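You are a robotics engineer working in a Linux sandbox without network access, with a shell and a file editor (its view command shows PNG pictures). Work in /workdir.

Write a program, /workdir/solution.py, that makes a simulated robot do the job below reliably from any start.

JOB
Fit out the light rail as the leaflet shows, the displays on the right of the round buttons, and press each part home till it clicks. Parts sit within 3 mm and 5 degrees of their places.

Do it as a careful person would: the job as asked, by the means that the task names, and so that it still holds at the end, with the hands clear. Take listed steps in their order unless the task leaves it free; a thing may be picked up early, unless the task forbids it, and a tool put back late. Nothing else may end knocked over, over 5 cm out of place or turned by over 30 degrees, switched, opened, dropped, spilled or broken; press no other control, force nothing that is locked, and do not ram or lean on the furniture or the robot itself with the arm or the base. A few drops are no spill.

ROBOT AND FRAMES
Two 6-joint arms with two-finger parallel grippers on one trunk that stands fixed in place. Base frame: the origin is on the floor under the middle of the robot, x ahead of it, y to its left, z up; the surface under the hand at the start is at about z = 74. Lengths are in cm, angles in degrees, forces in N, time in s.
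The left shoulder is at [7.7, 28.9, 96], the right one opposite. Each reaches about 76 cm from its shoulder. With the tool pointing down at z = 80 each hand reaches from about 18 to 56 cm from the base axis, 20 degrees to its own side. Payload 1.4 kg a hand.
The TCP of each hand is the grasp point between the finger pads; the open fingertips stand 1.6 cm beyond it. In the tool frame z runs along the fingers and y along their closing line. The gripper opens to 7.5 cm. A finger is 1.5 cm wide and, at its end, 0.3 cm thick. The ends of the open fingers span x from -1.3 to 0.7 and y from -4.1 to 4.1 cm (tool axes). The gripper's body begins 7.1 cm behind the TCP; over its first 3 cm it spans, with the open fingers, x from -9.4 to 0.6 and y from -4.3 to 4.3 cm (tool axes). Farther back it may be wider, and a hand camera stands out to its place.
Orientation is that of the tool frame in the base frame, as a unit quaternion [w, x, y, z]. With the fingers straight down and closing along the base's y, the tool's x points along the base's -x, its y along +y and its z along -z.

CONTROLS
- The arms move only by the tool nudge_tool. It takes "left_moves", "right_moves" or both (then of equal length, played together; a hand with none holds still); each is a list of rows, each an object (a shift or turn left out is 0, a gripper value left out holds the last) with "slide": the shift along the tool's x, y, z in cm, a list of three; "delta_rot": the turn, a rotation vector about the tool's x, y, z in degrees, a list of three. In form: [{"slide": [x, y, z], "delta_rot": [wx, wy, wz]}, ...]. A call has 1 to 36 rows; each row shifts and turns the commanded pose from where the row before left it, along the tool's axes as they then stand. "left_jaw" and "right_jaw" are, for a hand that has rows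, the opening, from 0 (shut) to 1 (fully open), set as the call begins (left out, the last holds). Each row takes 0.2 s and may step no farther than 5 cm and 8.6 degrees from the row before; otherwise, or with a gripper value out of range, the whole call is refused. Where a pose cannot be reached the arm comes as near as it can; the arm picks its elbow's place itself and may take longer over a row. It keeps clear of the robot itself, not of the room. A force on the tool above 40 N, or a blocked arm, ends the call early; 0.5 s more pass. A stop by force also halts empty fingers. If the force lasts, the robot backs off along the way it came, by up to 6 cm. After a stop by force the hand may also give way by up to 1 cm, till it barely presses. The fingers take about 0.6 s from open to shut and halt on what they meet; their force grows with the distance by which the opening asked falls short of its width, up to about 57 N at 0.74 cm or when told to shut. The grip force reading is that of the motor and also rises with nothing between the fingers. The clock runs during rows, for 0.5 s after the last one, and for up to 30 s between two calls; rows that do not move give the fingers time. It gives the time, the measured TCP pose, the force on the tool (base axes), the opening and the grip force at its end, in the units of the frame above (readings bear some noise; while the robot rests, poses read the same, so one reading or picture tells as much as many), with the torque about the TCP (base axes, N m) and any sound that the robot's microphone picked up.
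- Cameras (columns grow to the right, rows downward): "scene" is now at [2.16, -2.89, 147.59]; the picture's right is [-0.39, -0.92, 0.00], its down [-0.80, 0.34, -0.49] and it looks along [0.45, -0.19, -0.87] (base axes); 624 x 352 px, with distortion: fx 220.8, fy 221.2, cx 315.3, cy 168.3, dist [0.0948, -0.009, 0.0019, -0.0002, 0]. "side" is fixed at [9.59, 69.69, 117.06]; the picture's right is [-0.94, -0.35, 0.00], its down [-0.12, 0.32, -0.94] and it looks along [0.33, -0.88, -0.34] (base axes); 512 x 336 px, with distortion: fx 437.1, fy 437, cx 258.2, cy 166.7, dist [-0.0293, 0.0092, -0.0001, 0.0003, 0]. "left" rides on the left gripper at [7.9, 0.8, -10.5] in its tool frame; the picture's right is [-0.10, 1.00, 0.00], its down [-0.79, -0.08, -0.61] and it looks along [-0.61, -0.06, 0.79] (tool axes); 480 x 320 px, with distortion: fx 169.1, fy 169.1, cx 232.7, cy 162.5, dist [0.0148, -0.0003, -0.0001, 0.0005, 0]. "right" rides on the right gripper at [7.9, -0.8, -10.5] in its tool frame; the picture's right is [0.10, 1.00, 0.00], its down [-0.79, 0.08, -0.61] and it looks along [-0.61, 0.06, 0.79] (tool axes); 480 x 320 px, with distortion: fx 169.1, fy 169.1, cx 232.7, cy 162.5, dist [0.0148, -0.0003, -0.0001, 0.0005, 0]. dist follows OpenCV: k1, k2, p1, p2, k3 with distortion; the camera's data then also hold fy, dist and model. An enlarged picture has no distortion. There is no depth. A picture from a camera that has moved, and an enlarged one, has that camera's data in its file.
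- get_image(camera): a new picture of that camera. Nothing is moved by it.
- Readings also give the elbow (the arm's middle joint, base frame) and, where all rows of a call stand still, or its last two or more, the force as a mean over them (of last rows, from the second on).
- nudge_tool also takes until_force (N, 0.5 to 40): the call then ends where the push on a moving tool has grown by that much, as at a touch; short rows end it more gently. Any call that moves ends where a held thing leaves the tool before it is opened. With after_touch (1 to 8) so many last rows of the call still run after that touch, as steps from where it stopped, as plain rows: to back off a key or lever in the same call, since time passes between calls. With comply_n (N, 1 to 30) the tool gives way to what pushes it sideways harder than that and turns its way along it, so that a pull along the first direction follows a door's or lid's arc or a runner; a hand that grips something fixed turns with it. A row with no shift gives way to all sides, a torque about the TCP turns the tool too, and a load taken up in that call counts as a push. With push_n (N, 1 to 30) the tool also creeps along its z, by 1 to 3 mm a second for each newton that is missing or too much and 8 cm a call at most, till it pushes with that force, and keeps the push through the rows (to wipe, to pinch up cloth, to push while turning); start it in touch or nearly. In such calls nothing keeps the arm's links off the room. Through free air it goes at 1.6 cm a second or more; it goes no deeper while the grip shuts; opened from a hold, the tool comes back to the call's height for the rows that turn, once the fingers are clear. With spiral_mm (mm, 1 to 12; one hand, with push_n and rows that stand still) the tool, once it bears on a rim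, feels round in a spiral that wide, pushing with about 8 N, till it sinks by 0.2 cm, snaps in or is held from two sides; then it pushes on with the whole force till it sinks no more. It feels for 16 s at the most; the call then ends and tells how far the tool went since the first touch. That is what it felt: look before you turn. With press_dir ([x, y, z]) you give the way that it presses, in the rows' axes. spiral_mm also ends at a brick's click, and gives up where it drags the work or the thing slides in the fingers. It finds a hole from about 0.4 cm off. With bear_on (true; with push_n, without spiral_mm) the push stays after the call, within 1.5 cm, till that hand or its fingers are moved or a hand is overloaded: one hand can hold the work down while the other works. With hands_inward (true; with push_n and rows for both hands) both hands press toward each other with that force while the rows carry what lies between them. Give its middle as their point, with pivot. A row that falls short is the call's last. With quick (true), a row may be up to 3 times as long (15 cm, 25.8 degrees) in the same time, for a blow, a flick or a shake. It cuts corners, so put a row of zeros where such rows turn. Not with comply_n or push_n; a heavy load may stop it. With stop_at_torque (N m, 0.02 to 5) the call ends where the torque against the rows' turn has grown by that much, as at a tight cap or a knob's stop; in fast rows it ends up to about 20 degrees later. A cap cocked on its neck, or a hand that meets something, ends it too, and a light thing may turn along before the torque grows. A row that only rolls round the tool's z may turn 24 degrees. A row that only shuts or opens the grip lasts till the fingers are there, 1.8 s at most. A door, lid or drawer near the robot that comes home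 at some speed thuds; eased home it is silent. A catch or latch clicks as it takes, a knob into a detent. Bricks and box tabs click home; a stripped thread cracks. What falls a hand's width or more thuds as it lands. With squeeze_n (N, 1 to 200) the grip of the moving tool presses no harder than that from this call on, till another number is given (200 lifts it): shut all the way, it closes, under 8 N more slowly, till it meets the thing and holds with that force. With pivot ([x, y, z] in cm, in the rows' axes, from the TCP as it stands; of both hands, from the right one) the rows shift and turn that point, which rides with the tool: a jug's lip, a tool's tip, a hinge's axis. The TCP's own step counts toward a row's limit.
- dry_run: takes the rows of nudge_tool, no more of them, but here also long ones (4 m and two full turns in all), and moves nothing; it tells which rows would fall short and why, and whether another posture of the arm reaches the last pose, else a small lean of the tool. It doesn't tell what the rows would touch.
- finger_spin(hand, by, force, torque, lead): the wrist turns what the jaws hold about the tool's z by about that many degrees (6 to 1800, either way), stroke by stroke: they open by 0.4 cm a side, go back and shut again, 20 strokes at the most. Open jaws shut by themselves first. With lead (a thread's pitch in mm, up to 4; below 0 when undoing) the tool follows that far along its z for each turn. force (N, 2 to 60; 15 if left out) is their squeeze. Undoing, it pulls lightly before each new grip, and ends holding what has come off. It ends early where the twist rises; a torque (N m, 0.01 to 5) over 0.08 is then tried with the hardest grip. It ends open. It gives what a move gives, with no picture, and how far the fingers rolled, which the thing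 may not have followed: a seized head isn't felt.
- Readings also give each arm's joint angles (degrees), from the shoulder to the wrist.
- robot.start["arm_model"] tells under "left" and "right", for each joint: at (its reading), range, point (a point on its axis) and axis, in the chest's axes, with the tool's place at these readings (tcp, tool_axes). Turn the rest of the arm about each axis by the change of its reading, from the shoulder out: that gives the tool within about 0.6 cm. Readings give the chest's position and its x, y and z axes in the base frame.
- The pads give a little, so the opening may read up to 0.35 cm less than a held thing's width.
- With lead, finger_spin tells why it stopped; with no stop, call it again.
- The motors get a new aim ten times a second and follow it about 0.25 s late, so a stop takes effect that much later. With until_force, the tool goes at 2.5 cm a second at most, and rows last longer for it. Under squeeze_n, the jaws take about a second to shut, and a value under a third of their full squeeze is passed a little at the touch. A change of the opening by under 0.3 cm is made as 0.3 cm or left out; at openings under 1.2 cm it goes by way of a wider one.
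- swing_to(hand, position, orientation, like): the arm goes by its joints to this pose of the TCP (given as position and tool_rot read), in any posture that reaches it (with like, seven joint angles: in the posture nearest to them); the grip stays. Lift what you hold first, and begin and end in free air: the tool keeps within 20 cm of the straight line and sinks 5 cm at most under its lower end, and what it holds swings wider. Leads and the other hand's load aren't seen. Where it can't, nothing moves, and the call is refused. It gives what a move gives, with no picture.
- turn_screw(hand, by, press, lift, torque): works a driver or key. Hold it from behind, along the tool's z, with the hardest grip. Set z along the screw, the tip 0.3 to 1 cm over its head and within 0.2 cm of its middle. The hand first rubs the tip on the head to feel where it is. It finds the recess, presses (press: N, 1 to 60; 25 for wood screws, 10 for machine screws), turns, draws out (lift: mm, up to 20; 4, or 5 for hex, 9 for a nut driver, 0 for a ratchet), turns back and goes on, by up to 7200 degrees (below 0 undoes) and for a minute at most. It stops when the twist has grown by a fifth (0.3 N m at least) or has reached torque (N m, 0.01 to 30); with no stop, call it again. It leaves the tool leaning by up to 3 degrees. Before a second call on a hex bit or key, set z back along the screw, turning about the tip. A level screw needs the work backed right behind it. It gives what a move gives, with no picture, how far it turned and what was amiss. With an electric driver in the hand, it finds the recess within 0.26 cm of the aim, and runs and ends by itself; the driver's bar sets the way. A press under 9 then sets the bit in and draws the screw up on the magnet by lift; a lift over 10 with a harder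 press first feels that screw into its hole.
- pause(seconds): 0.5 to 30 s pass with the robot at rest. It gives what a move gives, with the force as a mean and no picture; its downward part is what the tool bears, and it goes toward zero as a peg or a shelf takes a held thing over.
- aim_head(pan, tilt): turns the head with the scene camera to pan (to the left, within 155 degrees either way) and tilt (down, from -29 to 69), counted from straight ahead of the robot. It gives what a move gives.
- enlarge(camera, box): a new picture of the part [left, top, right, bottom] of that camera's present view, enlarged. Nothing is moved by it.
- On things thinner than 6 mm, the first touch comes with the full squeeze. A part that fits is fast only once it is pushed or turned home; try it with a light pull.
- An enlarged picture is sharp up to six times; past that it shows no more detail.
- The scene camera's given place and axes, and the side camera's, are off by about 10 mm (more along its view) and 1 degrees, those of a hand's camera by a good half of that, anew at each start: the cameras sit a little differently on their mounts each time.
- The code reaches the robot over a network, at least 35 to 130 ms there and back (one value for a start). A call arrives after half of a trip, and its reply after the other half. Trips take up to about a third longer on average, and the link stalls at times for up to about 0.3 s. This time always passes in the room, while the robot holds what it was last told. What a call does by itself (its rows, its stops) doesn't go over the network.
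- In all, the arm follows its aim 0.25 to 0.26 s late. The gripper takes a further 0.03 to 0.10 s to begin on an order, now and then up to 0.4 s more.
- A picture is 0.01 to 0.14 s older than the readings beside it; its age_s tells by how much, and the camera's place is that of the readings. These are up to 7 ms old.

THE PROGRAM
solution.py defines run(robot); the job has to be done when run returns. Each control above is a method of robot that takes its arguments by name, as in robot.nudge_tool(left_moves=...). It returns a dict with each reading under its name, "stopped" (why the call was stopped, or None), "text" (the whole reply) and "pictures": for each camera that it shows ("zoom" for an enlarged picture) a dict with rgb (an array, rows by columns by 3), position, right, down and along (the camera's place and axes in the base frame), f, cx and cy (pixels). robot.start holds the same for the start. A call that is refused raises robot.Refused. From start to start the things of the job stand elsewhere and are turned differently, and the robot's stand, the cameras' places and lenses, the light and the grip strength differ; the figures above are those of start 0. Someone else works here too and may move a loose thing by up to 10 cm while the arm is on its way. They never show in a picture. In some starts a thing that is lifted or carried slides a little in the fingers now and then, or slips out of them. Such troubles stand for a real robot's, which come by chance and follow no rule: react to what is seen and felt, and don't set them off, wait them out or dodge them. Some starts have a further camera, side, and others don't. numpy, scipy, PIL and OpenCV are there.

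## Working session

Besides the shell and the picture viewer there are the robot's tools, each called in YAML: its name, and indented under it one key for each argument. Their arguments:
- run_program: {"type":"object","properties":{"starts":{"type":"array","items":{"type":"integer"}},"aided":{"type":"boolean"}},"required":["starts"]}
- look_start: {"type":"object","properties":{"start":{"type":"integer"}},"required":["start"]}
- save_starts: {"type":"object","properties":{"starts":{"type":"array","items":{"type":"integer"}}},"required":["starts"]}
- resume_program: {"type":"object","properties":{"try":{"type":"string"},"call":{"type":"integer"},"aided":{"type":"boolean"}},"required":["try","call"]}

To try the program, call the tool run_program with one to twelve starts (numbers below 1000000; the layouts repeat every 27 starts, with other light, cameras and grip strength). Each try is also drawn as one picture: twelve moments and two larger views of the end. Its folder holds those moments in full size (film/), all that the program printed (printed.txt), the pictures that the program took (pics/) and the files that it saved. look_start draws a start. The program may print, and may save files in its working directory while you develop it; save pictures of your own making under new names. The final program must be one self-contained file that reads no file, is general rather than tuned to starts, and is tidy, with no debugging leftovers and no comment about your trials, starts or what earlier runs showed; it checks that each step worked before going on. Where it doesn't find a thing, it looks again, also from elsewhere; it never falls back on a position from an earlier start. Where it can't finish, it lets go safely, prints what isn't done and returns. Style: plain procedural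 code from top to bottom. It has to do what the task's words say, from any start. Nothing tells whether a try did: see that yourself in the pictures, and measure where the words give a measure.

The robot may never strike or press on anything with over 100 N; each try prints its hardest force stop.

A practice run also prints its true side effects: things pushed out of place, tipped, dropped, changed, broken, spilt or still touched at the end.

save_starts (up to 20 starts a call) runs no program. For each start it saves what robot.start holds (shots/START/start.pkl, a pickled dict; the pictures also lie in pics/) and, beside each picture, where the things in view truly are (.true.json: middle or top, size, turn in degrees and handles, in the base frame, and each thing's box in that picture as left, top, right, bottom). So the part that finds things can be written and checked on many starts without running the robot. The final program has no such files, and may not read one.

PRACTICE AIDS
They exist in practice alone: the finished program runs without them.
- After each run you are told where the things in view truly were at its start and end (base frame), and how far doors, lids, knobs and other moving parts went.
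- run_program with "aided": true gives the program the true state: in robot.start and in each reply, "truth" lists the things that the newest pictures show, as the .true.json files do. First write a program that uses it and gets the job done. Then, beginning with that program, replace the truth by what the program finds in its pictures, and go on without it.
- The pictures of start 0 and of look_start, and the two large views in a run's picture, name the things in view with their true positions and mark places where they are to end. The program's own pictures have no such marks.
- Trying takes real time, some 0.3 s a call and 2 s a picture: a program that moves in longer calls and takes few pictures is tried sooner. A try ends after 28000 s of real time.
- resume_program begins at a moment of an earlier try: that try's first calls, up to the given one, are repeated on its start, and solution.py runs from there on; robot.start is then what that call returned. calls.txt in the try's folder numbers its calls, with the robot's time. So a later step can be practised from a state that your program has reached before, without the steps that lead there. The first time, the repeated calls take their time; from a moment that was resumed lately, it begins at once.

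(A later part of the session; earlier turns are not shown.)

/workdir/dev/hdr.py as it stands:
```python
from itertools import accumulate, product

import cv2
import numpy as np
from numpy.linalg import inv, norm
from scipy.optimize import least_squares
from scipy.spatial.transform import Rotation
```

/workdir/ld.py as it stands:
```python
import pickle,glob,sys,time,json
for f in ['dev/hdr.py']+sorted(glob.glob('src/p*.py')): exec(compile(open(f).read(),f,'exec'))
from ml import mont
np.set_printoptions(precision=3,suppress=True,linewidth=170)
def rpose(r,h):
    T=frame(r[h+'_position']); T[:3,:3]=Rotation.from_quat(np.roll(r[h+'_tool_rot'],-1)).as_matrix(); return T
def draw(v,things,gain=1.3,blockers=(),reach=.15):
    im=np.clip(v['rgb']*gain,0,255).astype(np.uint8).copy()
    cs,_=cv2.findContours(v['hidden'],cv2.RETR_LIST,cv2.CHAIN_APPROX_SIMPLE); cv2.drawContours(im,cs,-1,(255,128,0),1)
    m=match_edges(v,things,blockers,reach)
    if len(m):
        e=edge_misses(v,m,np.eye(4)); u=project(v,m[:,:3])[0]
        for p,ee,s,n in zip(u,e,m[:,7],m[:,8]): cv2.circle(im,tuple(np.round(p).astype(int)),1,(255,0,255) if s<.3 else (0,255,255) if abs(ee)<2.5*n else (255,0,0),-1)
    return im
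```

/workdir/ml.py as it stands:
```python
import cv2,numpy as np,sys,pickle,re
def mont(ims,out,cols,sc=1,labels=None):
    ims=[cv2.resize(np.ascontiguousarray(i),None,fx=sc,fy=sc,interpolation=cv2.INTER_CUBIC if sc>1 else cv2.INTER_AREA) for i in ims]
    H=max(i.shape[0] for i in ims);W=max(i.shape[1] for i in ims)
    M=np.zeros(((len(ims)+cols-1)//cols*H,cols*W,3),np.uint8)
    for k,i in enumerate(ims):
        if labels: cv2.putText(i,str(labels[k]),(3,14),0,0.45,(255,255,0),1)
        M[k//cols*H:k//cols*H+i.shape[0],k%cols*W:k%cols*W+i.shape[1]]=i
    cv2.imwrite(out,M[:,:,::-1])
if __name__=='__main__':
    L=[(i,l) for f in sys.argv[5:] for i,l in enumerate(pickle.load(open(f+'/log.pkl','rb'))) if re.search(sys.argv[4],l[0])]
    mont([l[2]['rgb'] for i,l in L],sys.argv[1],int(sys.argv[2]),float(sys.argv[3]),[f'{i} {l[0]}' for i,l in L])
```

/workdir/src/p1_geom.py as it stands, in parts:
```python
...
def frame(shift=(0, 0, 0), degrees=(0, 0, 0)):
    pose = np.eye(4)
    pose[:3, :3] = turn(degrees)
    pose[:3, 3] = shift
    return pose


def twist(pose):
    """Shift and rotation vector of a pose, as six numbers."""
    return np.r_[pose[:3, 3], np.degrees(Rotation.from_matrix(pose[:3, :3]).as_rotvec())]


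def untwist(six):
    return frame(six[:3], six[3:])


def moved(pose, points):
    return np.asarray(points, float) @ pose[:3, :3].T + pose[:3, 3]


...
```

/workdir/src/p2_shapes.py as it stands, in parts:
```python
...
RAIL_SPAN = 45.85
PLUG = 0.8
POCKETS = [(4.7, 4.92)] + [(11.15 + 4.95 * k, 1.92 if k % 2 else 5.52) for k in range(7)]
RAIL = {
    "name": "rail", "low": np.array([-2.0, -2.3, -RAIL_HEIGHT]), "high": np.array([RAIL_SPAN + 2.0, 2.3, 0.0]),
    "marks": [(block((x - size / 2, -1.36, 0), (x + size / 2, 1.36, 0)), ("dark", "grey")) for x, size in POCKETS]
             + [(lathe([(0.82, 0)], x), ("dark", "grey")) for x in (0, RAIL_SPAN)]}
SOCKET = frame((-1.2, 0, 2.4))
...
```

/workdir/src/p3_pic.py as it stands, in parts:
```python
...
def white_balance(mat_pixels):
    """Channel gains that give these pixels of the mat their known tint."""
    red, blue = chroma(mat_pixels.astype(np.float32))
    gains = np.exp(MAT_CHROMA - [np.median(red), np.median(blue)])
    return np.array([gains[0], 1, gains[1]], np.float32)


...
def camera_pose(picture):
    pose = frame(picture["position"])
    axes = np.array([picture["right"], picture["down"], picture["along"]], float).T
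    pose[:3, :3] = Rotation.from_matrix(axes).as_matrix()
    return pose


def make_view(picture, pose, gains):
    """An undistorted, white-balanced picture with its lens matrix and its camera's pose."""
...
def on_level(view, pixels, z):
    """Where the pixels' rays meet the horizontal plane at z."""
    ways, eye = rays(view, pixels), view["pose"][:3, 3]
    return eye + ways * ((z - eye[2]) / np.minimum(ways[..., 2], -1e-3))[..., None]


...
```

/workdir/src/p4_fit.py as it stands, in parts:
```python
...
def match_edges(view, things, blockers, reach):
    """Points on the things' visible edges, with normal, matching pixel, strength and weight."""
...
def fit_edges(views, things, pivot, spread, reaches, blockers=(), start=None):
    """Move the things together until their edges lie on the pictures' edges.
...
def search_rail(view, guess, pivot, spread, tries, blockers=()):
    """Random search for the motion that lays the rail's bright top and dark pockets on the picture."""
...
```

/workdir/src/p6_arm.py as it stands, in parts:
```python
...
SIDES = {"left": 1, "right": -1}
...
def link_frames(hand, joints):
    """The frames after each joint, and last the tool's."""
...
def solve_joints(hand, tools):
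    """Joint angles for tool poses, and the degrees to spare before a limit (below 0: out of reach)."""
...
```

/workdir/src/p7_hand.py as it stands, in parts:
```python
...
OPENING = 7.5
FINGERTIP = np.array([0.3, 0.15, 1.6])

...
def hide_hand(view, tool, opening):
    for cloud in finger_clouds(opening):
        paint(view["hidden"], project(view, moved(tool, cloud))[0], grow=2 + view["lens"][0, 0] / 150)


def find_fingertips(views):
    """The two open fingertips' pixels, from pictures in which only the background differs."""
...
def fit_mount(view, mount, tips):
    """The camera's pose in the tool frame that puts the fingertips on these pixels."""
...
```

```bash
cd /workdir; sed -i 's/FINGERTIP = np.array(\[0.3, 0.15, 1.6\])/FINGERTIP = np.array([0.6, 0.15, 1.5])/' src/p7_hand.py; cat > h3.py <<'E'
from ld import *
ims=[]
for st in map(int,sys.argv[1:]):
    out={}
    L=pickle.load(open(f'runs/006_start{st}/log.pkl','rb')); s=pickle.load(open(f'shots/{st}/start.pkl','rb'))
    rail=L[3][2]; g=white_balance(L[1][2]['rgb']); V=[make_view(l[2],camera_pose(l[2]),g) for l in L[1:3]]
    f=fit_edges(V,[(RAIL,rail)],rail@frame((23,0,0)),np.array([2,2,2,.6,.6,2]),(.6,.3,.15,.15)); rail=f['motion']@rail
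    print(st,twist(rail),f['share'],f['count'])
    for h in SIDES:
        M0=inv(rpose(s,h))@camera_pose(s['pictures'][h])
        Z=[l for l in L if l[0]=='z' and l[1]==h]; W=[l for l in L if l[0]=='w' and l[1]==h]
        g=white_balance(np.array([l[2]['rgb'][:150] for l in Z[:6]]))
        V=[make_view(l[2],M0,g) for l in Z[:5]]; M=fit_mount(V[0],M0,find_fingertips(V))
        R=[];corr=np.eye(4)
        for k,(w,z) in enumerate(zip(W,Z)):
            read=camera_pose(z[2])@inv(M0); tool=read@corr
            V=[make_view(l[2],tool@M,g) for l in (w,z)]
            for v in V: hide_hand(v,tool,7.5)
            t0=time.time()
            m=search_rail(V[0],rail,tool@frame((0,0,-15)),np.array([1.2,1.2,1.2,2.5,2.5,2.5]),10000);t1=time.time()
            f=fit_edges(V,[(RAIL,rail)],tool,np.array([3,3,3,5,5,5.]),(.6,.3,.15,.12),start=m)
            true=inv(f['motion'])@tool
            if f['share']>.6: R.append((read,true,f['information'],tool,k,f['share'])); corr=inv(read)@true
            if f['share']<.6 or k<2:
                print(h,k,twist(inv(read)@true),round(f['share'],2),f['count'],np.sqrt(np.diag(inv(f['information']+1e-6*np.eye(6)))),round(t1-t0,2),round(time.time()-t1,2))
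                for v in V: v['pose']=true@M; ims.append(draw(v,[(RAIL,rail)],1))
        out[h]=R; print(h,len(R),np.round([r[5] for r in R],2))
    pickle.dump(out,open(f'dev/arm{st}.pkl','wb'))
mont(ims[:16],f'v/a{st}.png',4)
E
export OMP_NUM_THREADS=1; python3 h3.py 1 4 > o1.txt & python3 h3.py 7 23 > o2.txt; wait; cat o1.txt o2.txt | cut -c1-200
```

```text
1 [ 48.652  30.444  74.908  -0.906   0.764 -89.056] 0.9898550724637681 683
left 0 [ 0.163 -1.148  1.181  0.431 -0.074 -1.172] 0.96 473 [0.051 0.046 0.033 0.254 0.28  0.15 ] 0.35 0.04
left 1 [-0.833 -0.086  1.344  0.085 -2.277 -1.022] 0.96 712 [0.033 0.018 0.016 0.071 0.272 0.041] 0.33 0.05
left 40 [0.96 0.96 0.98 1.   0.92 0.98 0.96 0.95 0.96 0.96 0.96 0.96 0.98 0.99 0.98 0.99 0.91 0.98 1.   0.89 0.91 0.88 0.89 0.88 0.89 0.89 0.95 1.   0.94 0.9  0.97 0.95 0.88
 0.88 0.89 0.89 0.89 0.88 0.88 0.99]
right 0 [-0.21  -1.32   1.559  1.443  4.43  -4.002] 0.86 299 [0.103 0.178 0.082 0.972 0.738 0.289] 0.35 0.04
right 1 [-1.554 -0.041  1.171  4.286  0.034 -4.187] 0.86 313 [0.05  0.026 0.098 0.212 0.549 0.128] 0.35 0.04
right 40 [0.86 0.86 0.92 0.89 0.96 0.96 0.94 0.94 0.94 0.95 0.94 0.94 0.94 0.9  0.89 0.89 0.84 0.98 0.91 1.   0.99 1.   1.   1.   1.   1.   0.89 1.   0.92 0.9  0.94 0.85 0.94
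 0.94 0.94 0.92 0.94 0.93 0.94 0.81]
4 [ 41.478   4.259  77.631  -1.186   1.272 -90.24 ] 0.9644381223328592 678
left 0 [ 0.822  1.372 -0.744 -5.357 -4.336  2.728] 0.98 259 [0.22  0.168 0.097 1.076 1.262 0.369] 0.32 0.03
left 1 [-5.247  0.931 -0.828 -0.393 -0.127  2.009] 0.55 200 [0.255 0.411 0.207 2.425 1.679 0.355] 0.33 0.04
left 6 [-0.31   2.32  -0.813  2.978 11.726  4.32 ] 0.48 169 [0.365 0.332 0.147 2.433 2.273 0.943] 0.34 0.04
left 27 [-0.926 -1.419 -0.258 -9.102 -6.638  5.071] 0.43 198 [0.558 0.777 0.323 4.971 3.601 0.914] 0.33 0.04
left 28 [ 0.022 -2.328 -0.791 -5.862 -1.419  4.513] 0.51 290 [0.496 0.579 0.163 3.23  2.505 0.995] 0.32 0.04
left 35 [-3.188 -3.771 -2.288  1.732  9.538  3.758] 0.52 172 [0.438 0.416 0.904 1.905 3.037 0.505] 0.32 0.04
left 36 [-2.952 -4.018 -1.907 -0.429  8.529  2.99 ] 0.52 172 [0.36  0.292 0.796 1.23  2.597 0.476] 0.33 0.04
left 37 [-3.07  -3.939 -2.156  0.754  9.081  3.345] 0.5 166 [0.581 1.135 1.853 5.778 5.734 1.255] 0.32 0.04
left 38 [-3.012 -3.877 -1.986  0.019  8.951  3.07 ] 0.52 171 [0.356 0.276 0.813 1.184 2.638 0.483] 0.32 0.04
left 32 [0.98 0.98 0.99 0.99 0.98 0.81 0.97 0.99 0.96 0.96 0.97 0.99 0.97 0.99 0.96 0.99 0.99 0.99 0.99 0.99 0.98 0.89 0.99 0.99 0.99 0.99 0.98 0.99 0.97 0.97 0.97 0.96]
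right 0 [ 1.309  0.815 -0.859 -2.218 -0.409  0.63 ] 0.99 464 [0.065 0.231 0.084 1.421 0.273 0.512] 0.32 0.04
right 1 [-1.445 -0.461 -1.481  2.253 -1.677  1.541] 0.98 347 [0.132 0.298 0.161 1.551 0.719 0.12 ] 0.32 0.04
right 40 [0.99 0.98 0.99 0.94 0.97 1.   0.95 0.96 0.96 0.95 0.96 0.95 0.96 0.96 0.98 0.9  0.95 0.97 0.88 0.98 0.98 0.97 0.98 0.98 0.97 0.97 0.94 0.94 0.97 0.94 0.96 0.96 0.95
 0.96 0.93 0.93 0.92 0.94 0.92 0.97]
7 [ 53.685  15.089  76.489  -0.508   0.251 -90.105] 0.9884057971014493 682
left 0 [ -2.547   1.237  -0.178  -3.084 -11.043  -2.466] 0.48 212 [0.16  0.52  0.237 2.714 0.996 0.175] 0.36 0.04
left 1 [-0.567 -0.248  0.178  0.15  -0.494 -0.68 ] 0.96 433 [0.069 0.186 0.102 0.997 0.33  0.523] 0.33 0.04
left 39 [0.96 0.88 0.91 0.98 0.62 0.92 0.98 0.91 0.92 0.88 0.9  0.89 0.97 0.92 0.93 0.94 0.93 0.93 0.91 0.91 0.91 0.91 0.91 0.91 0.91 0.95 0.98 0.96 0.91 0.96 0.94 0.99 0.98
 0.99 0.99 0.99 0.99 0.98 0.98]
right 0 [ 0.907 -0.297  0.964 -1.215 -1.332 -1.051] 0.97 488 [0.131 0.168 0.031 1.039 0.84  0.789] 0.35 0.04
right 1 [ 0.49  -0.947 -0.025 -1.473  0.306 -0.276] 0.88 515 [0.028 0.041 0.052 0.34  0.255 0.192] 0.33 0.05
right 40 [0.97 0.88 0.92 0.92 0.91 0.96 0.88 0.89 0.87 0.86 0.89 0.88 0.87 0.99 0.94 0.98 0.93 0.94 0.99 0.99 0.99 0.99 0.99 0.99 0.99 0.99 0.92 0.92 0.97 0.93 0.99 0.84 0.86
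 0.87 0.86 0.87 0.85 0.87 0.87 0.93]
23 [ 47.603   1.151  74.513  -1.174   1.281 -89.633] 0.9871794871794872 693
left 0 [ 2.119 -0.014  1.284 -1.025  2.849 -0.979] 0.92 602 [0.028 0.067 0.055 0.388 0.22  0.207] 0.34 0.05
left 1 [ 0.795  0.905  1.824 -1.693  1.28  -0.825] 0.92 321 [0.061 0.045 0.13  0.181 0.476 0.106] 0.34 0.05
left 2 [-1.472  0.122  0.679 -5.447 -3.469 -5.93 ] 0.51 78 [ 0.17   1.045  2.662  7.877 11.615  4.271] 0.34 0.03
left 6 [-3.033 -2.279  2.674  4.481  7.198 -3.179] 0.59 236 [0.134 0.158 0.2   0.916 1.152 0.475] 0.32 0.04
left 7 [-3.06  -2.292  2.524  4.999  7.426 -3.27 ] 0.57 227 [0.141 0.148 0.221 0.87  1.231 0.522] 0.33 0.04
left 10 [-3.075 -2.408  2.77   3.805  6.812 -3.118] 0.6 240 [0.128 0.202 0.162 1.038 1.236 0.492] 0.32 0.04
left 11 [-3.081 -2.453  2.739  3.803  6.874 -3.123] 0.6 239 [0.113 0.18  0.146 1.005 1.2   0.484] 0.33 0.04
left 19 [-4.471 -0.763  1.963  2.743 -0.779 -0.526] 0.55 182 [0.103 0.248 0.413 1.914 0.988 0.173] 0.35 0.04
left 20 [-4.514 -0.874  2.02   2.936 -0.735 -0.334] 0.57 167 [0.078 0.228 0.382 1.85  0.866 0.169] 0.34 0.04
left 21 [-4.481 -0.695  1.999  2.453 -0.593 -0.7  ] 0.57 189 [0.139 0.288 0.431 2.142 1.067 0.177] 0.34 0.04
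left 22 [-3.992 -0.689  2.044  3.451 -2.413 -0.445] 0.48 163 [0.129 0.411 0.594 3.204 1.611 0.194] 0.34 0.04
left 23 [-4.353 -0.719  2.075  2.609 -0.831 -0.623] 0.54 167 [0.088 0.218 0.381 1.726 0.883 0.176] 0.32 0.04
left 24 [-4.021 -0.542  2.117  3.752 -2.065 -0.436] 0.48 135 [0.084 0.28  0.698 2.857 1.79  0.245] 0.33 0.04
left 25 [-4.459 -0.689  2.071  2.641 -0.815 -0.53 ] 0.54 164 [0.088 0.216 0.402 1.759 0.928 0.177] 0.34 0.04
left 28 [0.92 0.92 0.99 0.99 0.92 0.63 0.64 0.61 0.94 0.94 0.9  0.98 0.98 0.98 0.93 0.91 0.98 0.99 0.94 0.93 0.96 0.95 0.96 0.95 0.95 0.95 0.95 0.94]
right 0 [ 1.79   0.043  1.277  3.046  2.028 -2.812] 0.98 270 [0.058 0.269 0.087 1.192 0.362 0.517] 0.33 0.03
right 1 [ 0.209  0.677  2.062 -2.064  0.81  -0.689] 0.97 377 [0.064 0.101 0.062 0.609 0.58  0.271] 0.33 0.04
right 40 [0.98 0.97 0.92 0.9  0.91 0.97 0.89 0.89 0.87 0.88 0.87 0.86 0.87 0.98 0.99 0.96 0.97 0.95 0.99 0.95 0.91 0.9  0.9  0.91 0.97 0.89 0.93 0.98 0.97 0.99 0.82 0.97 0.97
 0.97 0.96 0.96 0.96 0.97 0.96 0.95]
```

View /workdir/v/a4.png

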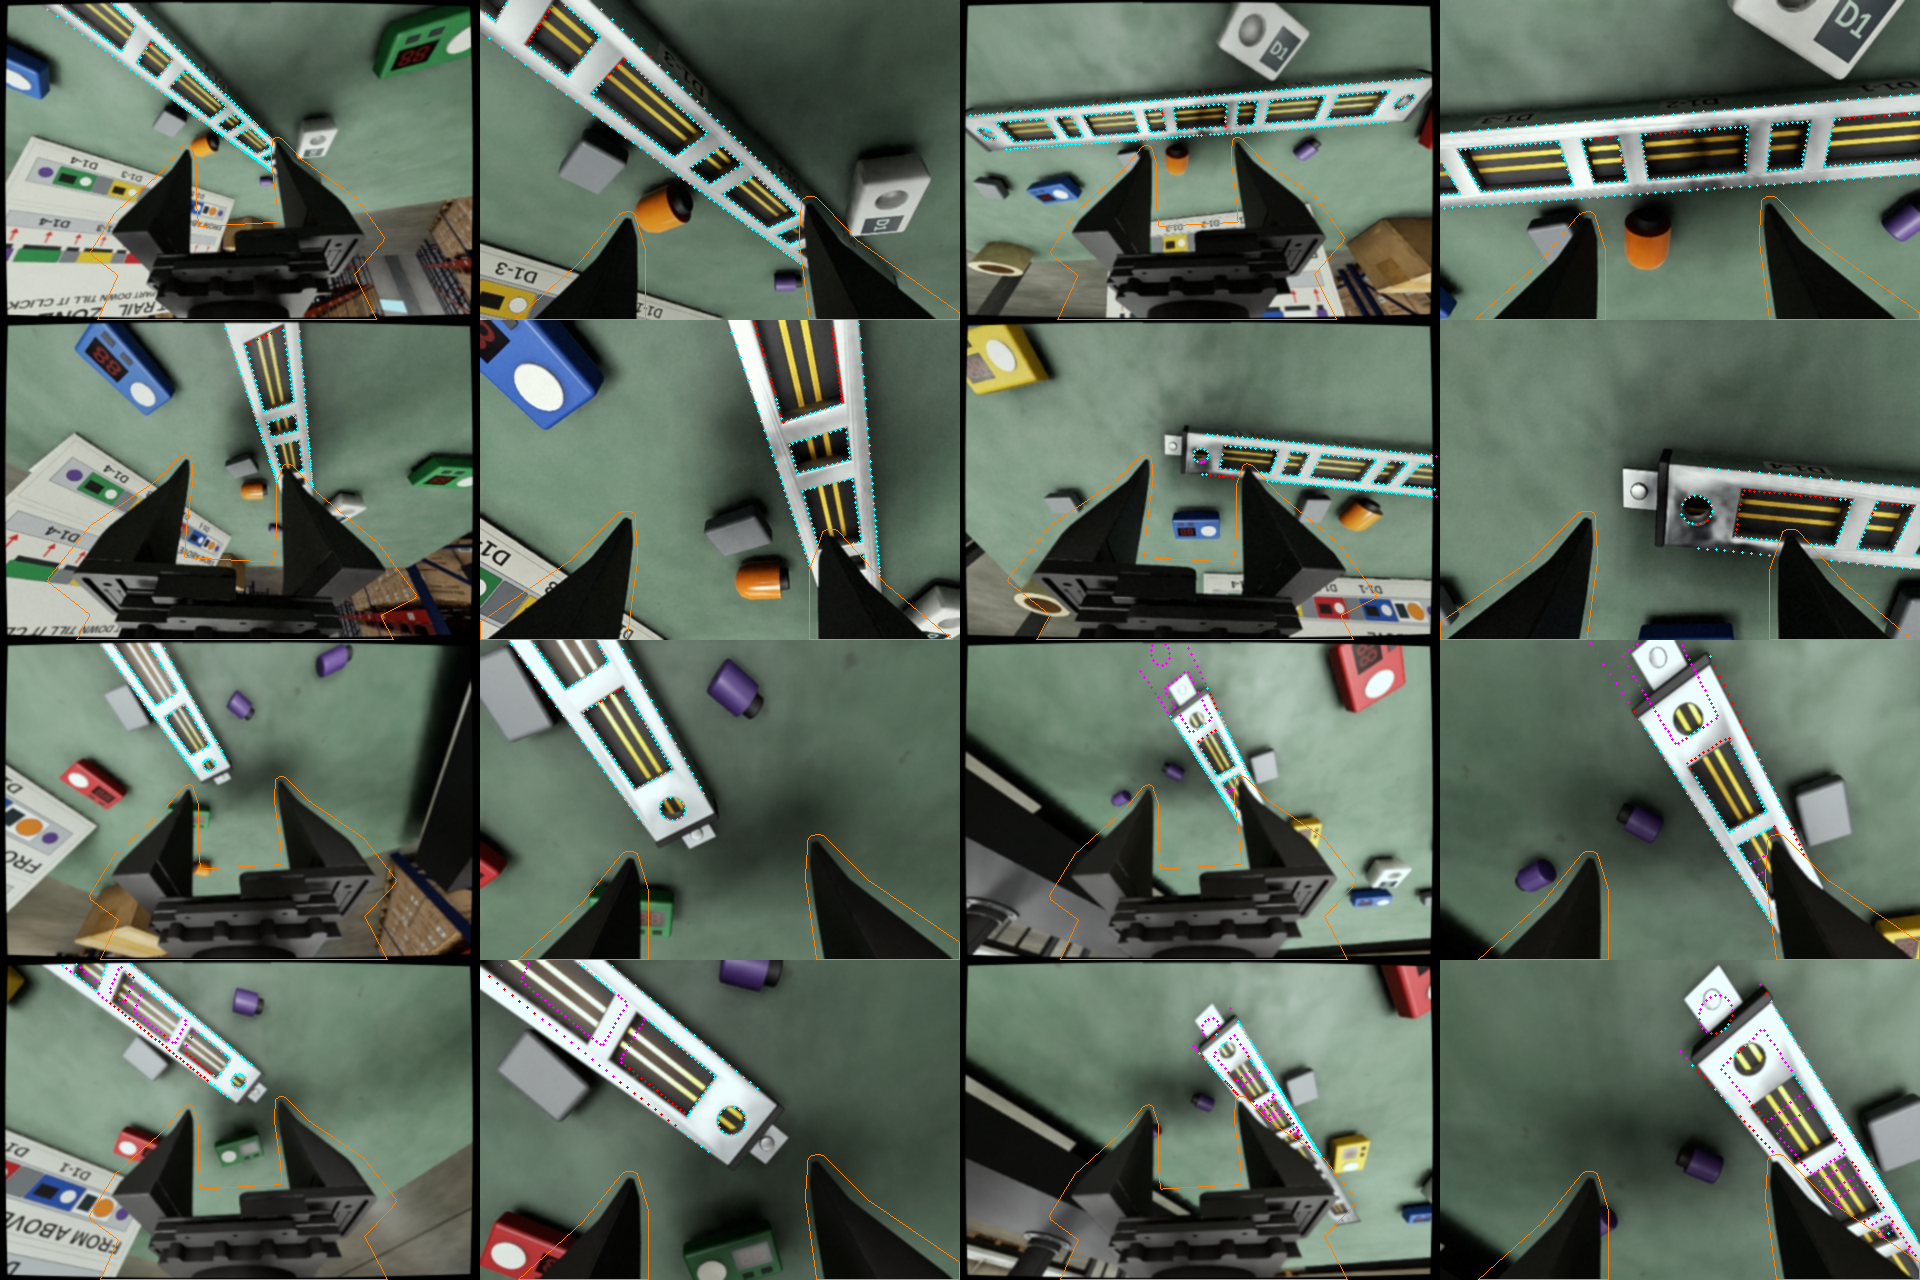

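```bash
cd /workdir; cat > h4.py <<'E'
from ld import *
MASS=[(1,1.5,(0,0,13)),(2,1.0,(12,0,5)),(3,.45,(4,0,-5)),(4,.4,(0,0,-1)),(6,.7,(-3.5,0,-9))]
def prep(h,read):
    q=solve_joints(h,read)[0]; F=link_frames(h,q); ax=[F[i][:3,k] for i,k in enumerate((2,1,1,1,0,2))]
    tau=np.array([sum(m*np.cross(moved(F[l],c)-F[i][:3,3],[0,0,-.0981])@ax[i] for l,m,c in MASS if l>=i) for i in range(6)])
    return q,tau
for st in (1,4,7,23):
  D=pickle.load(open(f'dev/arm{st}.pkl','rb'))
  for h in SIDES:
    R=[r for r in D[h] if r[5]>.8]; Q=[prep(h,r[0]) for r in R]
    S=[np.linalg.cholesky(inv(inv(r[2]+1e-6*np.eye(6))+np.diag([.05]*3+[.15]*3)**2)).T for r in R]
    for mode in ('off','off+sag','all'):
        sg=np.r_[[2]*6,[2]*6,np.array([1e-3,.2,.3,1,1,1])*(1e-3 if mode=='off' else 1),[.1]*3,[.4]*3,[1e-3 if mode!='all' else 1]*6]
        def err(x):
            x=x*sg
            return [twist(inv(r[1])@frame((40,0,76))@untwist(x[:6])@frame((-40,0,-76))@link_frames(h,q+x[6:12]+x[12:18]*t+x[24:]*(q-[0,50,70,50,0,0])/57)[-1]@untwist(x[18:24])) for r,(q,t) in zip(R,Q)]
        def res(x): return np.concatenate([x]+[s@e for s,e in zip(S,err(x))])
        s=least_squares(res,np.zeros(30),max_nfev=4); x=s.x*sg; E=np.array(err(s.x))
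        print(st,h,mode,round(2*s.cost/len(R),1),np.median(abs(E),0)*1.48)
        if mode=='off+sag': print('    B',x[:6].round(1),'off',x[6:12].round(1),'sag',x[12:18].round(2),'E',x[18:24].round(2))
        if mode=='all': print('    gain',x[24:].round(2))
        if mode=='off+sag' and st==1 and h=='left':
            for r,e in zip(R[:14],E): print('       ',r[4],e)
E
python3 h4.py
```

```text
1 left off 9.6 [0.103 0.149 0.072 0.399 0.577 0.158]
1 left off+sag 8.0 [0.094 0.126 0.068 0.328 0.435 0.143]
    B [ 0.4 -0.4  0.2 -0.  -0.4  0.4] off [ 0.4  2.9 -0.6 -2.3  0.4  0.1] sag [-0.   -0.08  0.06  0.47  1.77  0.  ] E [ 0.06  0.05  0.02  0.03 -0.08 -0.07]
        0 [ 0.094  0.042  0.025  0.242 -0.354 -0.084]
        1 [-0.078 -0.147 -0.043 -0.133  1.016  0.026]
        2 [-0.062 -0.181 -0.177 -1.043  1.05  -0.064]
        3 [-0.07  -0.34  -0.15  -2.871  0.905 -1.13 ]
        4 [-0.064  0.079  0.021 -0.237  0.257 -0.055]
        5 [-0.093  0.216  0.119  0.705  0.102  0.045]
        6 [-0.035  0.062  0.009  0.235 -0.244 -0.104]
        7 [ 0.081 -0.028 -0.023  0.319 -0.251  0.105]
        8 [-0.114  0.123  0.029  0.219 -0.227 -0.151]
        9 [-0.109  0.106  0.029  0.22  -0.176 -0.108]
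        10 [ 0.082 -0.037 -0.102  0.11   0.275  0.311]
        11 [-0.057  0.121  0.067  0.26  -0.262 -0.157]
        12 [ 0.063 -0.005 -0.091  0.335 -0.144  0.104]
        13 [-0.102 -0.026 -0.054 -0.719  0.371  0.04 ]
1 left all 7.5 [0.102 0.129 0.069 0.309 0.495 0.171]
    gain [-0.12 -0.95 -0.45 -0.33 -0.97  0.09]
1 right off 16.3 [0.131 0.14  0.228 0.704 0.82  0.304]
1 right off+sag 15.2 [0.136 0.152 0.188 0.748 0.803 0.334]
    B [ 1.6  0.4 -1.7 -0.8  0.1  1.3] off [ 0.7 -0.4  1.3  2.1 -3.2  2.2] sag [-0.    0.08 -0.41  0.88 -0.27 -0.01] E [ 0.13  0.01 -0.17  0.11 -0.46 -0.09]
1 right all 14.2 [0.121 0.137 0.151 0.649 0.703 0.245]
    gain [ 0.7   1.4  -0.66 -0.52  0.03 -0.05]
4 left off 54.0 [0.235 0.159 0.13  0.658 1.467 0.229]
4 left off+sag 50.6 [0.207 0.142 0.092 0.549 1.246 0.254]
    B [ 0.7 -1.1  1.6 -0.3  0.  -0.2] off [-0.5  1.1 -1.4  6.7  1.1 -2.5] sag [ 0.    0.11 -0.2   1.57  0.81 -0.05] E [ 0.09 -0.02  0.14 -0.18 -0.29  0.12]
4 left all 48.5 [0.188 0.127 0.125 0.479 1.076 0.241]
    gain [-0.79  1.54 -0.39  0.61 -0.33  0.12]
4 right off 9.0 [0.122 0.15  0.101 0.661 0.607 0.206]
4 right off+sag 7.6 [0.097 0.136 0.088 0.521 0.398 0.22 ]
    B [-1.9 -1.1  2.1  0.2 -0.3 -0.2] off [ 0.1  0.5 -0.8 -1.3 -0.6 -1.1] sag [0.   0.03 0.09 0.66 1.54 0.  ] E [ 0.02 -0.11  0.05 -0.24 -0.01  0.17]
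4 right all 7.4 [0.111 0.147 0.096 0.64  0.335 0.234]
    gain [ 0.04  0.12  0.37  0.25 -0.85  0.02]
7 left off 13.3 [0.118 0.207 0.122 0.672 0.359 0.3  ]
7 left off+sag 12.6 [0.118 0.184 0.125 0.683 0.406 0.35 ]
    B [ 1.8  0.  -0.3  0.4 -1.1 -0.3] off [ 0.6 -1.1 -0.6  2.5 -1.8  0.8] sag [ 0.    0.07  0.22 -0.11  0.8  -0.01] E [ 0.06 -0.01 -0.06 -0.27  0.28 -0.02]
7 left all 11.6 [0.12  0.197 0.093 0.604 0.374 0.373]
    gain [-0.   -0.39  0.84 -0.08 -0.59 -0.04]
7 right off 9.7 [0.091 0.196 0.1   0.435 0.511 0.188]
7 right off+sag 8.9 [0.082 0.186 0.096 0.451 0.503 0.178]
    B [ 1.5 -0.3  0.1 -0.3 -1.3  0.2] off [-0.7  0.1  0.4  2.   1.5  0.8] sag [ 0.    0.03 -0.09  0.51  1.13  0.  ] E [ 0.08 -0.07 -0.01  0.1  -0.19  0.06]
7 right all 8.7 [0.077 0.175 0.099 0.453 0.45  0.201]
    gain [-0.07 -0.29 -0.01 -0.97 -0.54 -0.02]
23 left off 12.2 [0.08  0.12  0.152 0.424 0.201 0.221]
23 left off+sag 10.6 [0.062 0.147 0.135 0.401 0.332 0.184]
    B [-0.   0.4 -1.4  0.7  0.3 -0. ] off [ 0.2  0.1 -1.5  0.7  1.2  0.8] sag [-0.    0.02  0.39  0.07  1.43 -0.01] E [ 0.03  0.01 -0.11  0.26  0.46 -0.05]
23 left all 10.1 [0.061 0.138 0.134 0.407 0.355 0.214]
    gain [ 0.08 -0.08 -0.14  0.3  -0.85  0.11]
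23 right off 10.9 [0.145 0.155 0.129 0.851 0.729 0.242]
23 right off+sag 9.6 [0.141 0.145 0.116 0.792 0.379 0.239]
    B [ 1.3  0.7 -0.9  0.1 -1.5  0.3] off [ 0.1  1.4 -0.2  2.5  0.2  1.2] sag [ 0.    0.02  0.03  0.64  1.72 -0.  ] E [ 0.15 -0.    0.02  0.21 -0.09 -0.05]
23 right all 9.3 [0.136 0.144 0.11  0.766 0.429 0.282]
    gain [-0.07 -0.31 -0.16 -0.21 -1.4  -0.02]
```

```bash
cd /workdir; cat > h5.py <<'E'
from ld import *
rows=[];ims=[]
for st in (1,4,7,23):
    D=pickle.load(open(f'dev/arm{st}.pkl','rb'))
    L=pickle.load(open(f'runs/006_start{st}/log.pkl','rb')); s=pickle.load(open(f'shots/{st}/start.pkl','rb'))
    rail=L[3][2]; g=white_balance(L[1][2]['rgb']); V=[make_view(l[2],camera_pose(l[2]),g) for l in L[1:3]]
    f=fit_edges(V,[(RAIL,rail)],rail@frame((23,0,0)),np.array([2,2,2,.6,.6,2]),(.6,.3,.15,.15)); rail=f['motion']@rail
    for h in SIDES:
        M0=inv(rpose(s,h))@camera_pose(s['pictures'][h])
        Z=[l for l in L if l[0]=='z' and l[1]==h]
        g=white_balance(np.array([l[2]['rgb'][:150] for l in Z[:6]]))
        V=[make_view(l[2],M0,g) for l in Z[:5]]; M=fit_mount(V[0],M0,find_fingertips(V))
        for r in D[h]:
            if r[5]<.8: continue
            v=make_view(Z[r[4]][2],inv(rail)@r[1]@M,g); hide_hand(v,inv(rail)@r[1],7.5)
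            m=match_edges(v,[(RAIL,np.eye(4))],(),.25); P=m[:,:3]; Qp=on_level(v,m[:,5:7],0); eye=v['pose'][:3,3]
            for p,q,w in zip(P,Qp,m[:,7]):
                if w<.9: continue
                if abs(p[1])>2: k,n='side',[0,np.sign(p[1]),0]
                elif p[0]<1 or p[0]>44.9: k,n='hole',(p-[0 if p[0]<1 else RAIL_SPAN,0,0])/.82
                elif abs(p[1])>RAIL['marks'][0][0][:,1].max()-.005: k,n='long',[0,np.sign(p[1]),0]
                else:
                    j=np.argmin([abs(abs(p[0]-x)-z/2) for x,z in POCKETS]); k,n='end',[np.sign(p[0]-POCKETS[j][0]),0,0]
                    rows.append((f'e{j}{"+" if n[0]>0 else "-"}',0,(q-p)@n))
                rows.append((k,(eye-p)@n/eye[2],(q-p)@n))
            if st==7 and r[4] in (1,3,4,14): ims.append(v['rgb'][:200,90:390].clip(0,255).astype(np.uint8))
for k in sorted(set(r[0] for r in rows)):
    a=np.array([r[1:] for r in rows if r[0]==k]); b=[-3,-1,-.6,-.3,-.1,.1,.3,.6,1,3]
    print(k,[(round(float(np.median(a[s,1])),3),round(float(np.median(abs(a[s,1]-np.median(a[s,1])))),3)) for lo,hi in zip(b,b[1:]) for s in [(a[:,0]>=lo)&(a[:,0]<hi)] if s.sum()>20])
mont(ims[:6],'v/a.png',3,2)
E
python3 h5.py
```

```text
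e0+ [(0.012, 0.017)]
e0- [(0.026, 0.023)]
e1+ [(0.007, 0.02)]
e1- [(0.013, 0.02)]
e2+ [(0.008, 0.018)]
e2- [(0.012, 0.036)]
e3+ [(0.002, 0.017)]
e3- [(0.007, 0.032)]
e4+ [(0.009, 0.021)]
e4- [(0.006, 0.02)]
e5+ [(0.012, 0.022)]
e5- [(0.007, 0.015)]
e6+ [(0.017, 0.021)]
e6- [(0.011, 0.019)]
e7+ [(0.085, 0.04)]
e7- [(0.013, 0.017)]
end [(-0.01, 0.02), (0.008, 0.009), (0.013, 0.01), (0.021, 0.017), (0.033, 0.027), (0.051, 0.03), (0.038, 0.021), (0.004, 0.017), (-0.08, 0.054)]
hole [(-0.055, 0.043), (0.001, 0.031), (0.015, 0.019), (0.018, 0.018), (0.015, 0.014), (0.026, 0.02), (0.007, 0.019), (-0.019, 0.023), (-0.062, 0.036)]
long [(-0.034, 0.032), (0.009, 0.011), (0.021, 0.013), (0.021, 0.01), (0.068, 0.016), (0.073, 0.014), (0.067, 0.019), (0.022, 0.016), (0.001, 0.029)]
side [(0.018, 0.017), (-0.004, 0.008), (-0.015, 0.01), (-0.025, 0.011), (-0.009, 0.007), (-0.011, 0.008), (-0.014, 0.011), (-0.028, 0.017), (-0.004, 0.006)]
```

View /workdir/v/a.png

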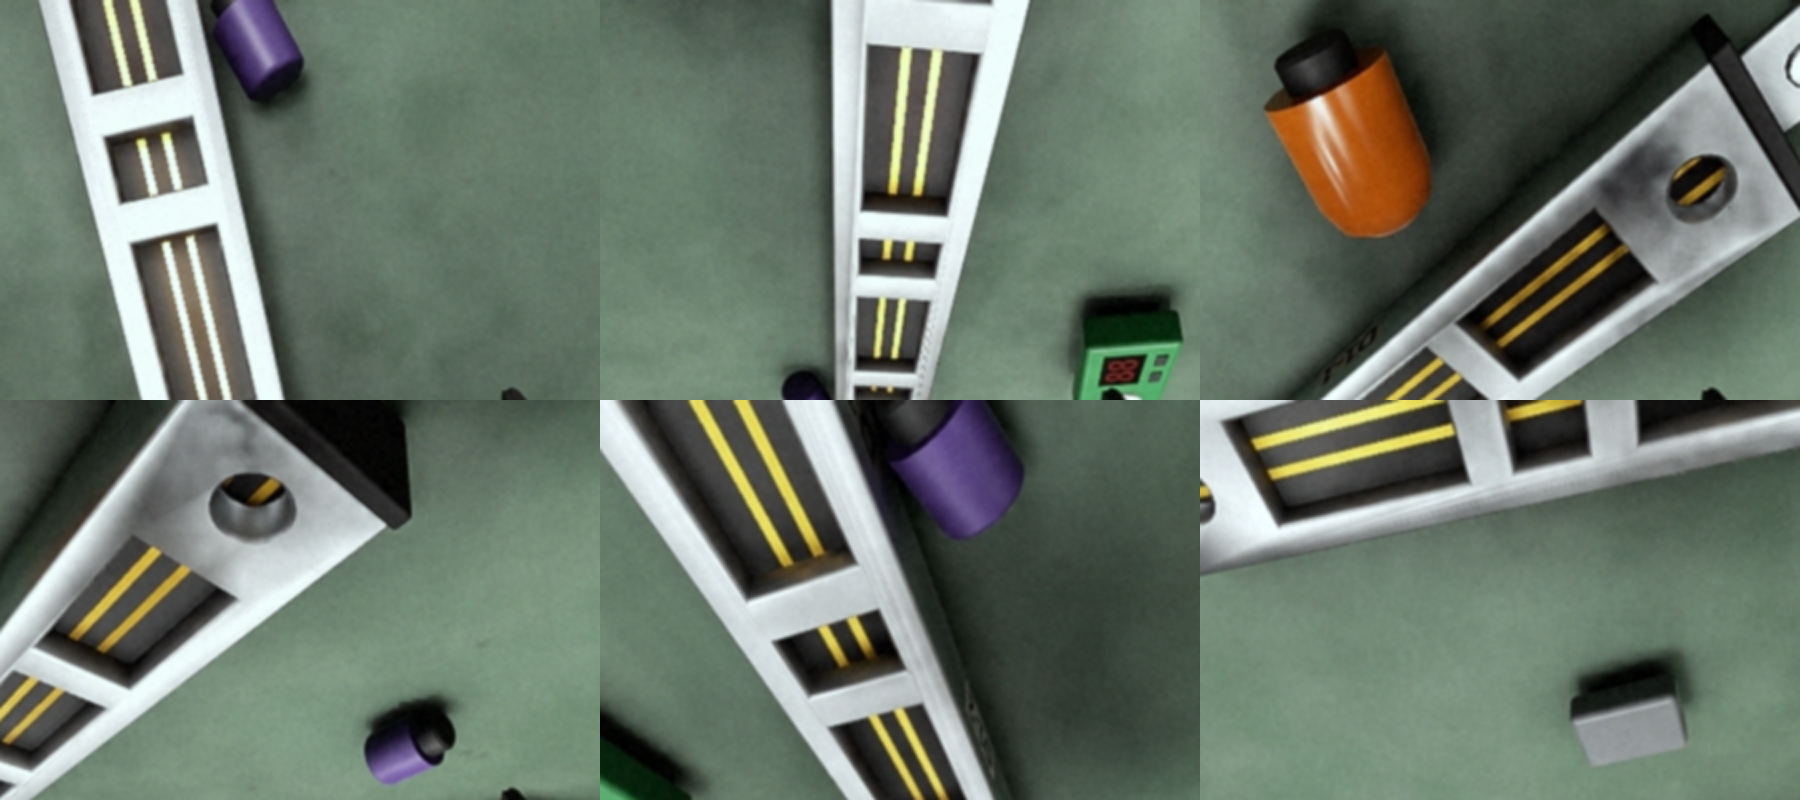

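```bash
cd /workdir; python3 - <<'E'
import re
s=open('src/p2_shapes.py').read()
s=s.replace("POCKETS = [(4.7, 4.92)] + [(11.15 + 4.95 * k, 1.92 if k % 2 else 5.52) for k in range(7)]","POCKETS = [(4.7, 4.96)] + [(11.15 + 4.95 * k, 1.95 if k % 2 else 5.55) for k in range(6)] + [(40.88, 5.61)]")
s=s.replace("-1.36","-1.39").replace(" 1.36"," 1.39").replace("(0.82, 0)","(0.83, 0)").replace("-2.3,","-2.29,").replace(" 2.3, 0.0"," 2.29, 0.0")
open('src/p2_shapes.py','w').write(s)
E
export OMP_NUM_THREADS=1; python3 h3.py 1 4 > o1.txt & python3 h3.py 7 23 > o2.txt; wait
cat > h6.py <<'E'
exec(open('h4.py').read().split('for st in')[0])
for st in (1,4,7,23):
  D=pickle.load(open(f'dev/arm{st}.pkl','rb'))
  for h in SIDES:
    R=[r for r in D[h] if r[5]>.85]; Q=[prep(h,r[0]) for r in R]
    S=[np.linalg.cholesky(inv(inv(r[2]+1e-6*np.eye(6))+np.diag([.03]*3+[.1]*3)**2)).T for r in R]
    dq=np.diff([q for q,t in Q],axis=0,prepend=[Q[0][0]]); st_=np.zeros(6); PL=[]
    for d in dq: st_=np.clip(st_+d/.15,-1,1); PL.append(st_)
    for mode in (0,1,2,3):
        sg=np.r_[[2]*6,[2]*6,np.array([1e-3,.2,.3,1,1,1]),[.1]*3,[.4]*3,[.3 if mode&1 else 1e-4]*6,[.3 if mode&2 else 1e-4]*6]
        def err(x):
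            x=x*sg
            return [twist(inv(r[1])@frame((40,0,76))@untwist(x[:6])@frame((-40,0,-76))@link_frames(h,q+x[6:12]+x[12:18]*t+x[24:30]*p+x[30:]*np.tanh(t/.05))[-1]@untwist(x[18:24])) for r,(q,t),p in zip(R,Q,PL)]
        def res(x): return np.concatenate([x]+[s@e for s,e in zip(S,err(x))])
        s=least_squares(res,np.zeros(36),max_nfev=3); x=s.x*sg; E=np.array(err(s.x))
        print(st,h,mode,round(2*s.cost/len(R),1),np.median(abs(E),0)*1.48)
    print('    off',x[6:12].round(1),'sag',x[12:18].round(2),'play',x[24:30].round(2),'tanh',x[30:].round(2))
E
python3 h6.py
```

```text
1 left 0 11.9 [0.078 0.113 0.079 0.22  0.466 0.17 ]
1 left 1 8.3 [0.084 0.07  0.067 0.252 0.456 0.14 ]
1 left 2 10.9 [0.072 0.097 0.068 0.186 0.495 0.177]
1 left 3 7.6 [0.077 0.073 0.067 0.217 0.482 0.144]
    off [ 0.2  2.  -0.4 -2.4  0.6  0.1] sag [ 0.   -0.04  0.09  0.46  1.15  0.01] play [-0.08 -0.04 -0.   -0.01 -0.06 -0.01] tanh [ 0.    0.04 -0.01  0.11  0.14  0.01]
1 right 0 16.6 [0.128 0.145 0.093 0.637 0.619 0.235]
1 right 1 11.4 [0.095 0.111 0.096 0.579 0.58  0.277]
1 right 2 16.0 [0.128 0.138 0.096 0.614 0.582 0.235]
1 right 3 10.8 [0.088 0.11  0.092 0.558 0.597 0.274]
    off [ 0.6  0.7 -0.4  1.1 -3.1  2.2] sag [-0.    0.03 -0.01  0.5   0.22 -0.  ] play [-0.09 -0.05  0.01 -0.   -0.05 -0.  ] tanh [-0.    0.02 -0.01  0.09  0.12 -0.  ]
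4 left 0 119.9 [0.212 0.116 0.142 0.657 0.838 0.275]
4 left 1 103.7 [0.193 0.121 0.12  0.627 0.762 0.23 ]
4 left 2 117.8 [0.2   0.129 0.129 0.681 0.913 0.292]
4 left 3 101.8 [0.189 0.123 0.132 0.615 0.8   0.229]
    off [-0.8  0.5  0.4  3.1  1.  -1.7] sag [-0.    0.06  0.08  0.52 -0.25 -0.  ] play [-0.08  0.06 -0.12 -0.2   0.03  0.02] tanh [-0.    0.01  0.01  0.08 -0.11 -0.  ]
4 right 0 9.5 [0.056 0.092 0.078 0.304 0.386 0.182]
4 right 1 7.2 [0.051 0.072 0.071 0.286 0.33  0.136]
4 right 2 8.8 [0.048 0.101 0.087 0.31  0.372 0.169]
4 right 3 6.7 [0.046 0.078 0.075 0.296 0.338 0.129]
    off [ 0.1  0.8 -0.3 -1.6 -0.7 -1.1] sag [-0.    0.02  0.01  0.48  0.67  0.  ] play [-0.08 -0.02 -0.01 -0.01 -0.07 -0.04] tanh [ 0.    0.02 -0.01  0.14  0.04  0.  ]
7 left 0 17.6 [0.104 0.134 0.108 0.544 0.251 0.346]
7 left 1 14.8 [0.069 0.109 0.096 0.527 0.284 0.384]
7 left 2 17.6 [0.104 0.135 0.109 0.532 0.247 0.347]
7 left 3 14.8 [0.069 0.109 0.095 0.522 0.281 0.384]
    off [ 0.5 -0.2 -0.7  2.4 -1.7  0.8] sag [-0.    0.05  0.18 -0.06  0.65 -0.  ] play [-0.05 -0.03  0.03 -0.01 -0.02 -0.01] tanh [-0.   -0.   -0.02  0.05  0.01 -0.01]
7 right 0 12.8 [0.1   0.159 0.078 0.299 0.442 0.224]
7 right 1 11.3 [0.095 0.15  0.065 0.274 0.486 0.224]
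7 right 2 12.5 [0.102 0.161 0.071 0.323 0.457 0.218]
7 right 3 11.0 [0.097 0.149 0.067 0.302 0.485 0.22 ]
    off [-0.8  0.2  0.4  1.1  1.6  0.8] sag [-0.    0.05 -0.05  0.43  0.75  0.  ] play [-0.03 -0.04  0.02  0.01 -0.04 -0.  ] tanh [-0.    0.    0.01  0.44  0.    0.  ]
23 left 0 13.6 [0.066 0.111 0.103 0.206 0.304 0.187]
23 left 1 11.5 [0.066 0.095 0.074 0.2   0.316 0.195]
23 left 2 13.6 [0.067 0.111 0.103 0.209 0.303 0.189]
23 left 3 11.5 [0.066 0.095 0.074 0.202 0.319 0.196]
    off [ 0.1  0.1 -0.6  0.7  1.2  0.9] sag [ 0.    0.04  0.16  0.29  1.29 -0.  ] play [-0.02 -0.05  0.01 -0.   -0.    0.03] tanh [ 0.    0.   -0.01  0.03  0.   -0.  ]
23 right 0 10.0 [0.097 0.098 0.08  0.474 0.158 0.178]
23 right 1 7.7 [0.084 0.094 0.073 0.434 0.18  0.143]
23 right 2 9.3 [0.097 0.102 0.083 0.495 0.149 0.176]
23 right 3 7.0 [0.079 0.103 0.066 0.46  0.146 0.142]
    off [ 0.1  0.8 -0.3  2.2 -0.   1.1] sag [0.   0.04 0.11 0.34 0.47 0.  ] play [-0.07 -0.05 -0.01 -0.01 -0.01  0.03] tanh [-0.    0.02 -0.01  0.1   0.12  0.  ]
```

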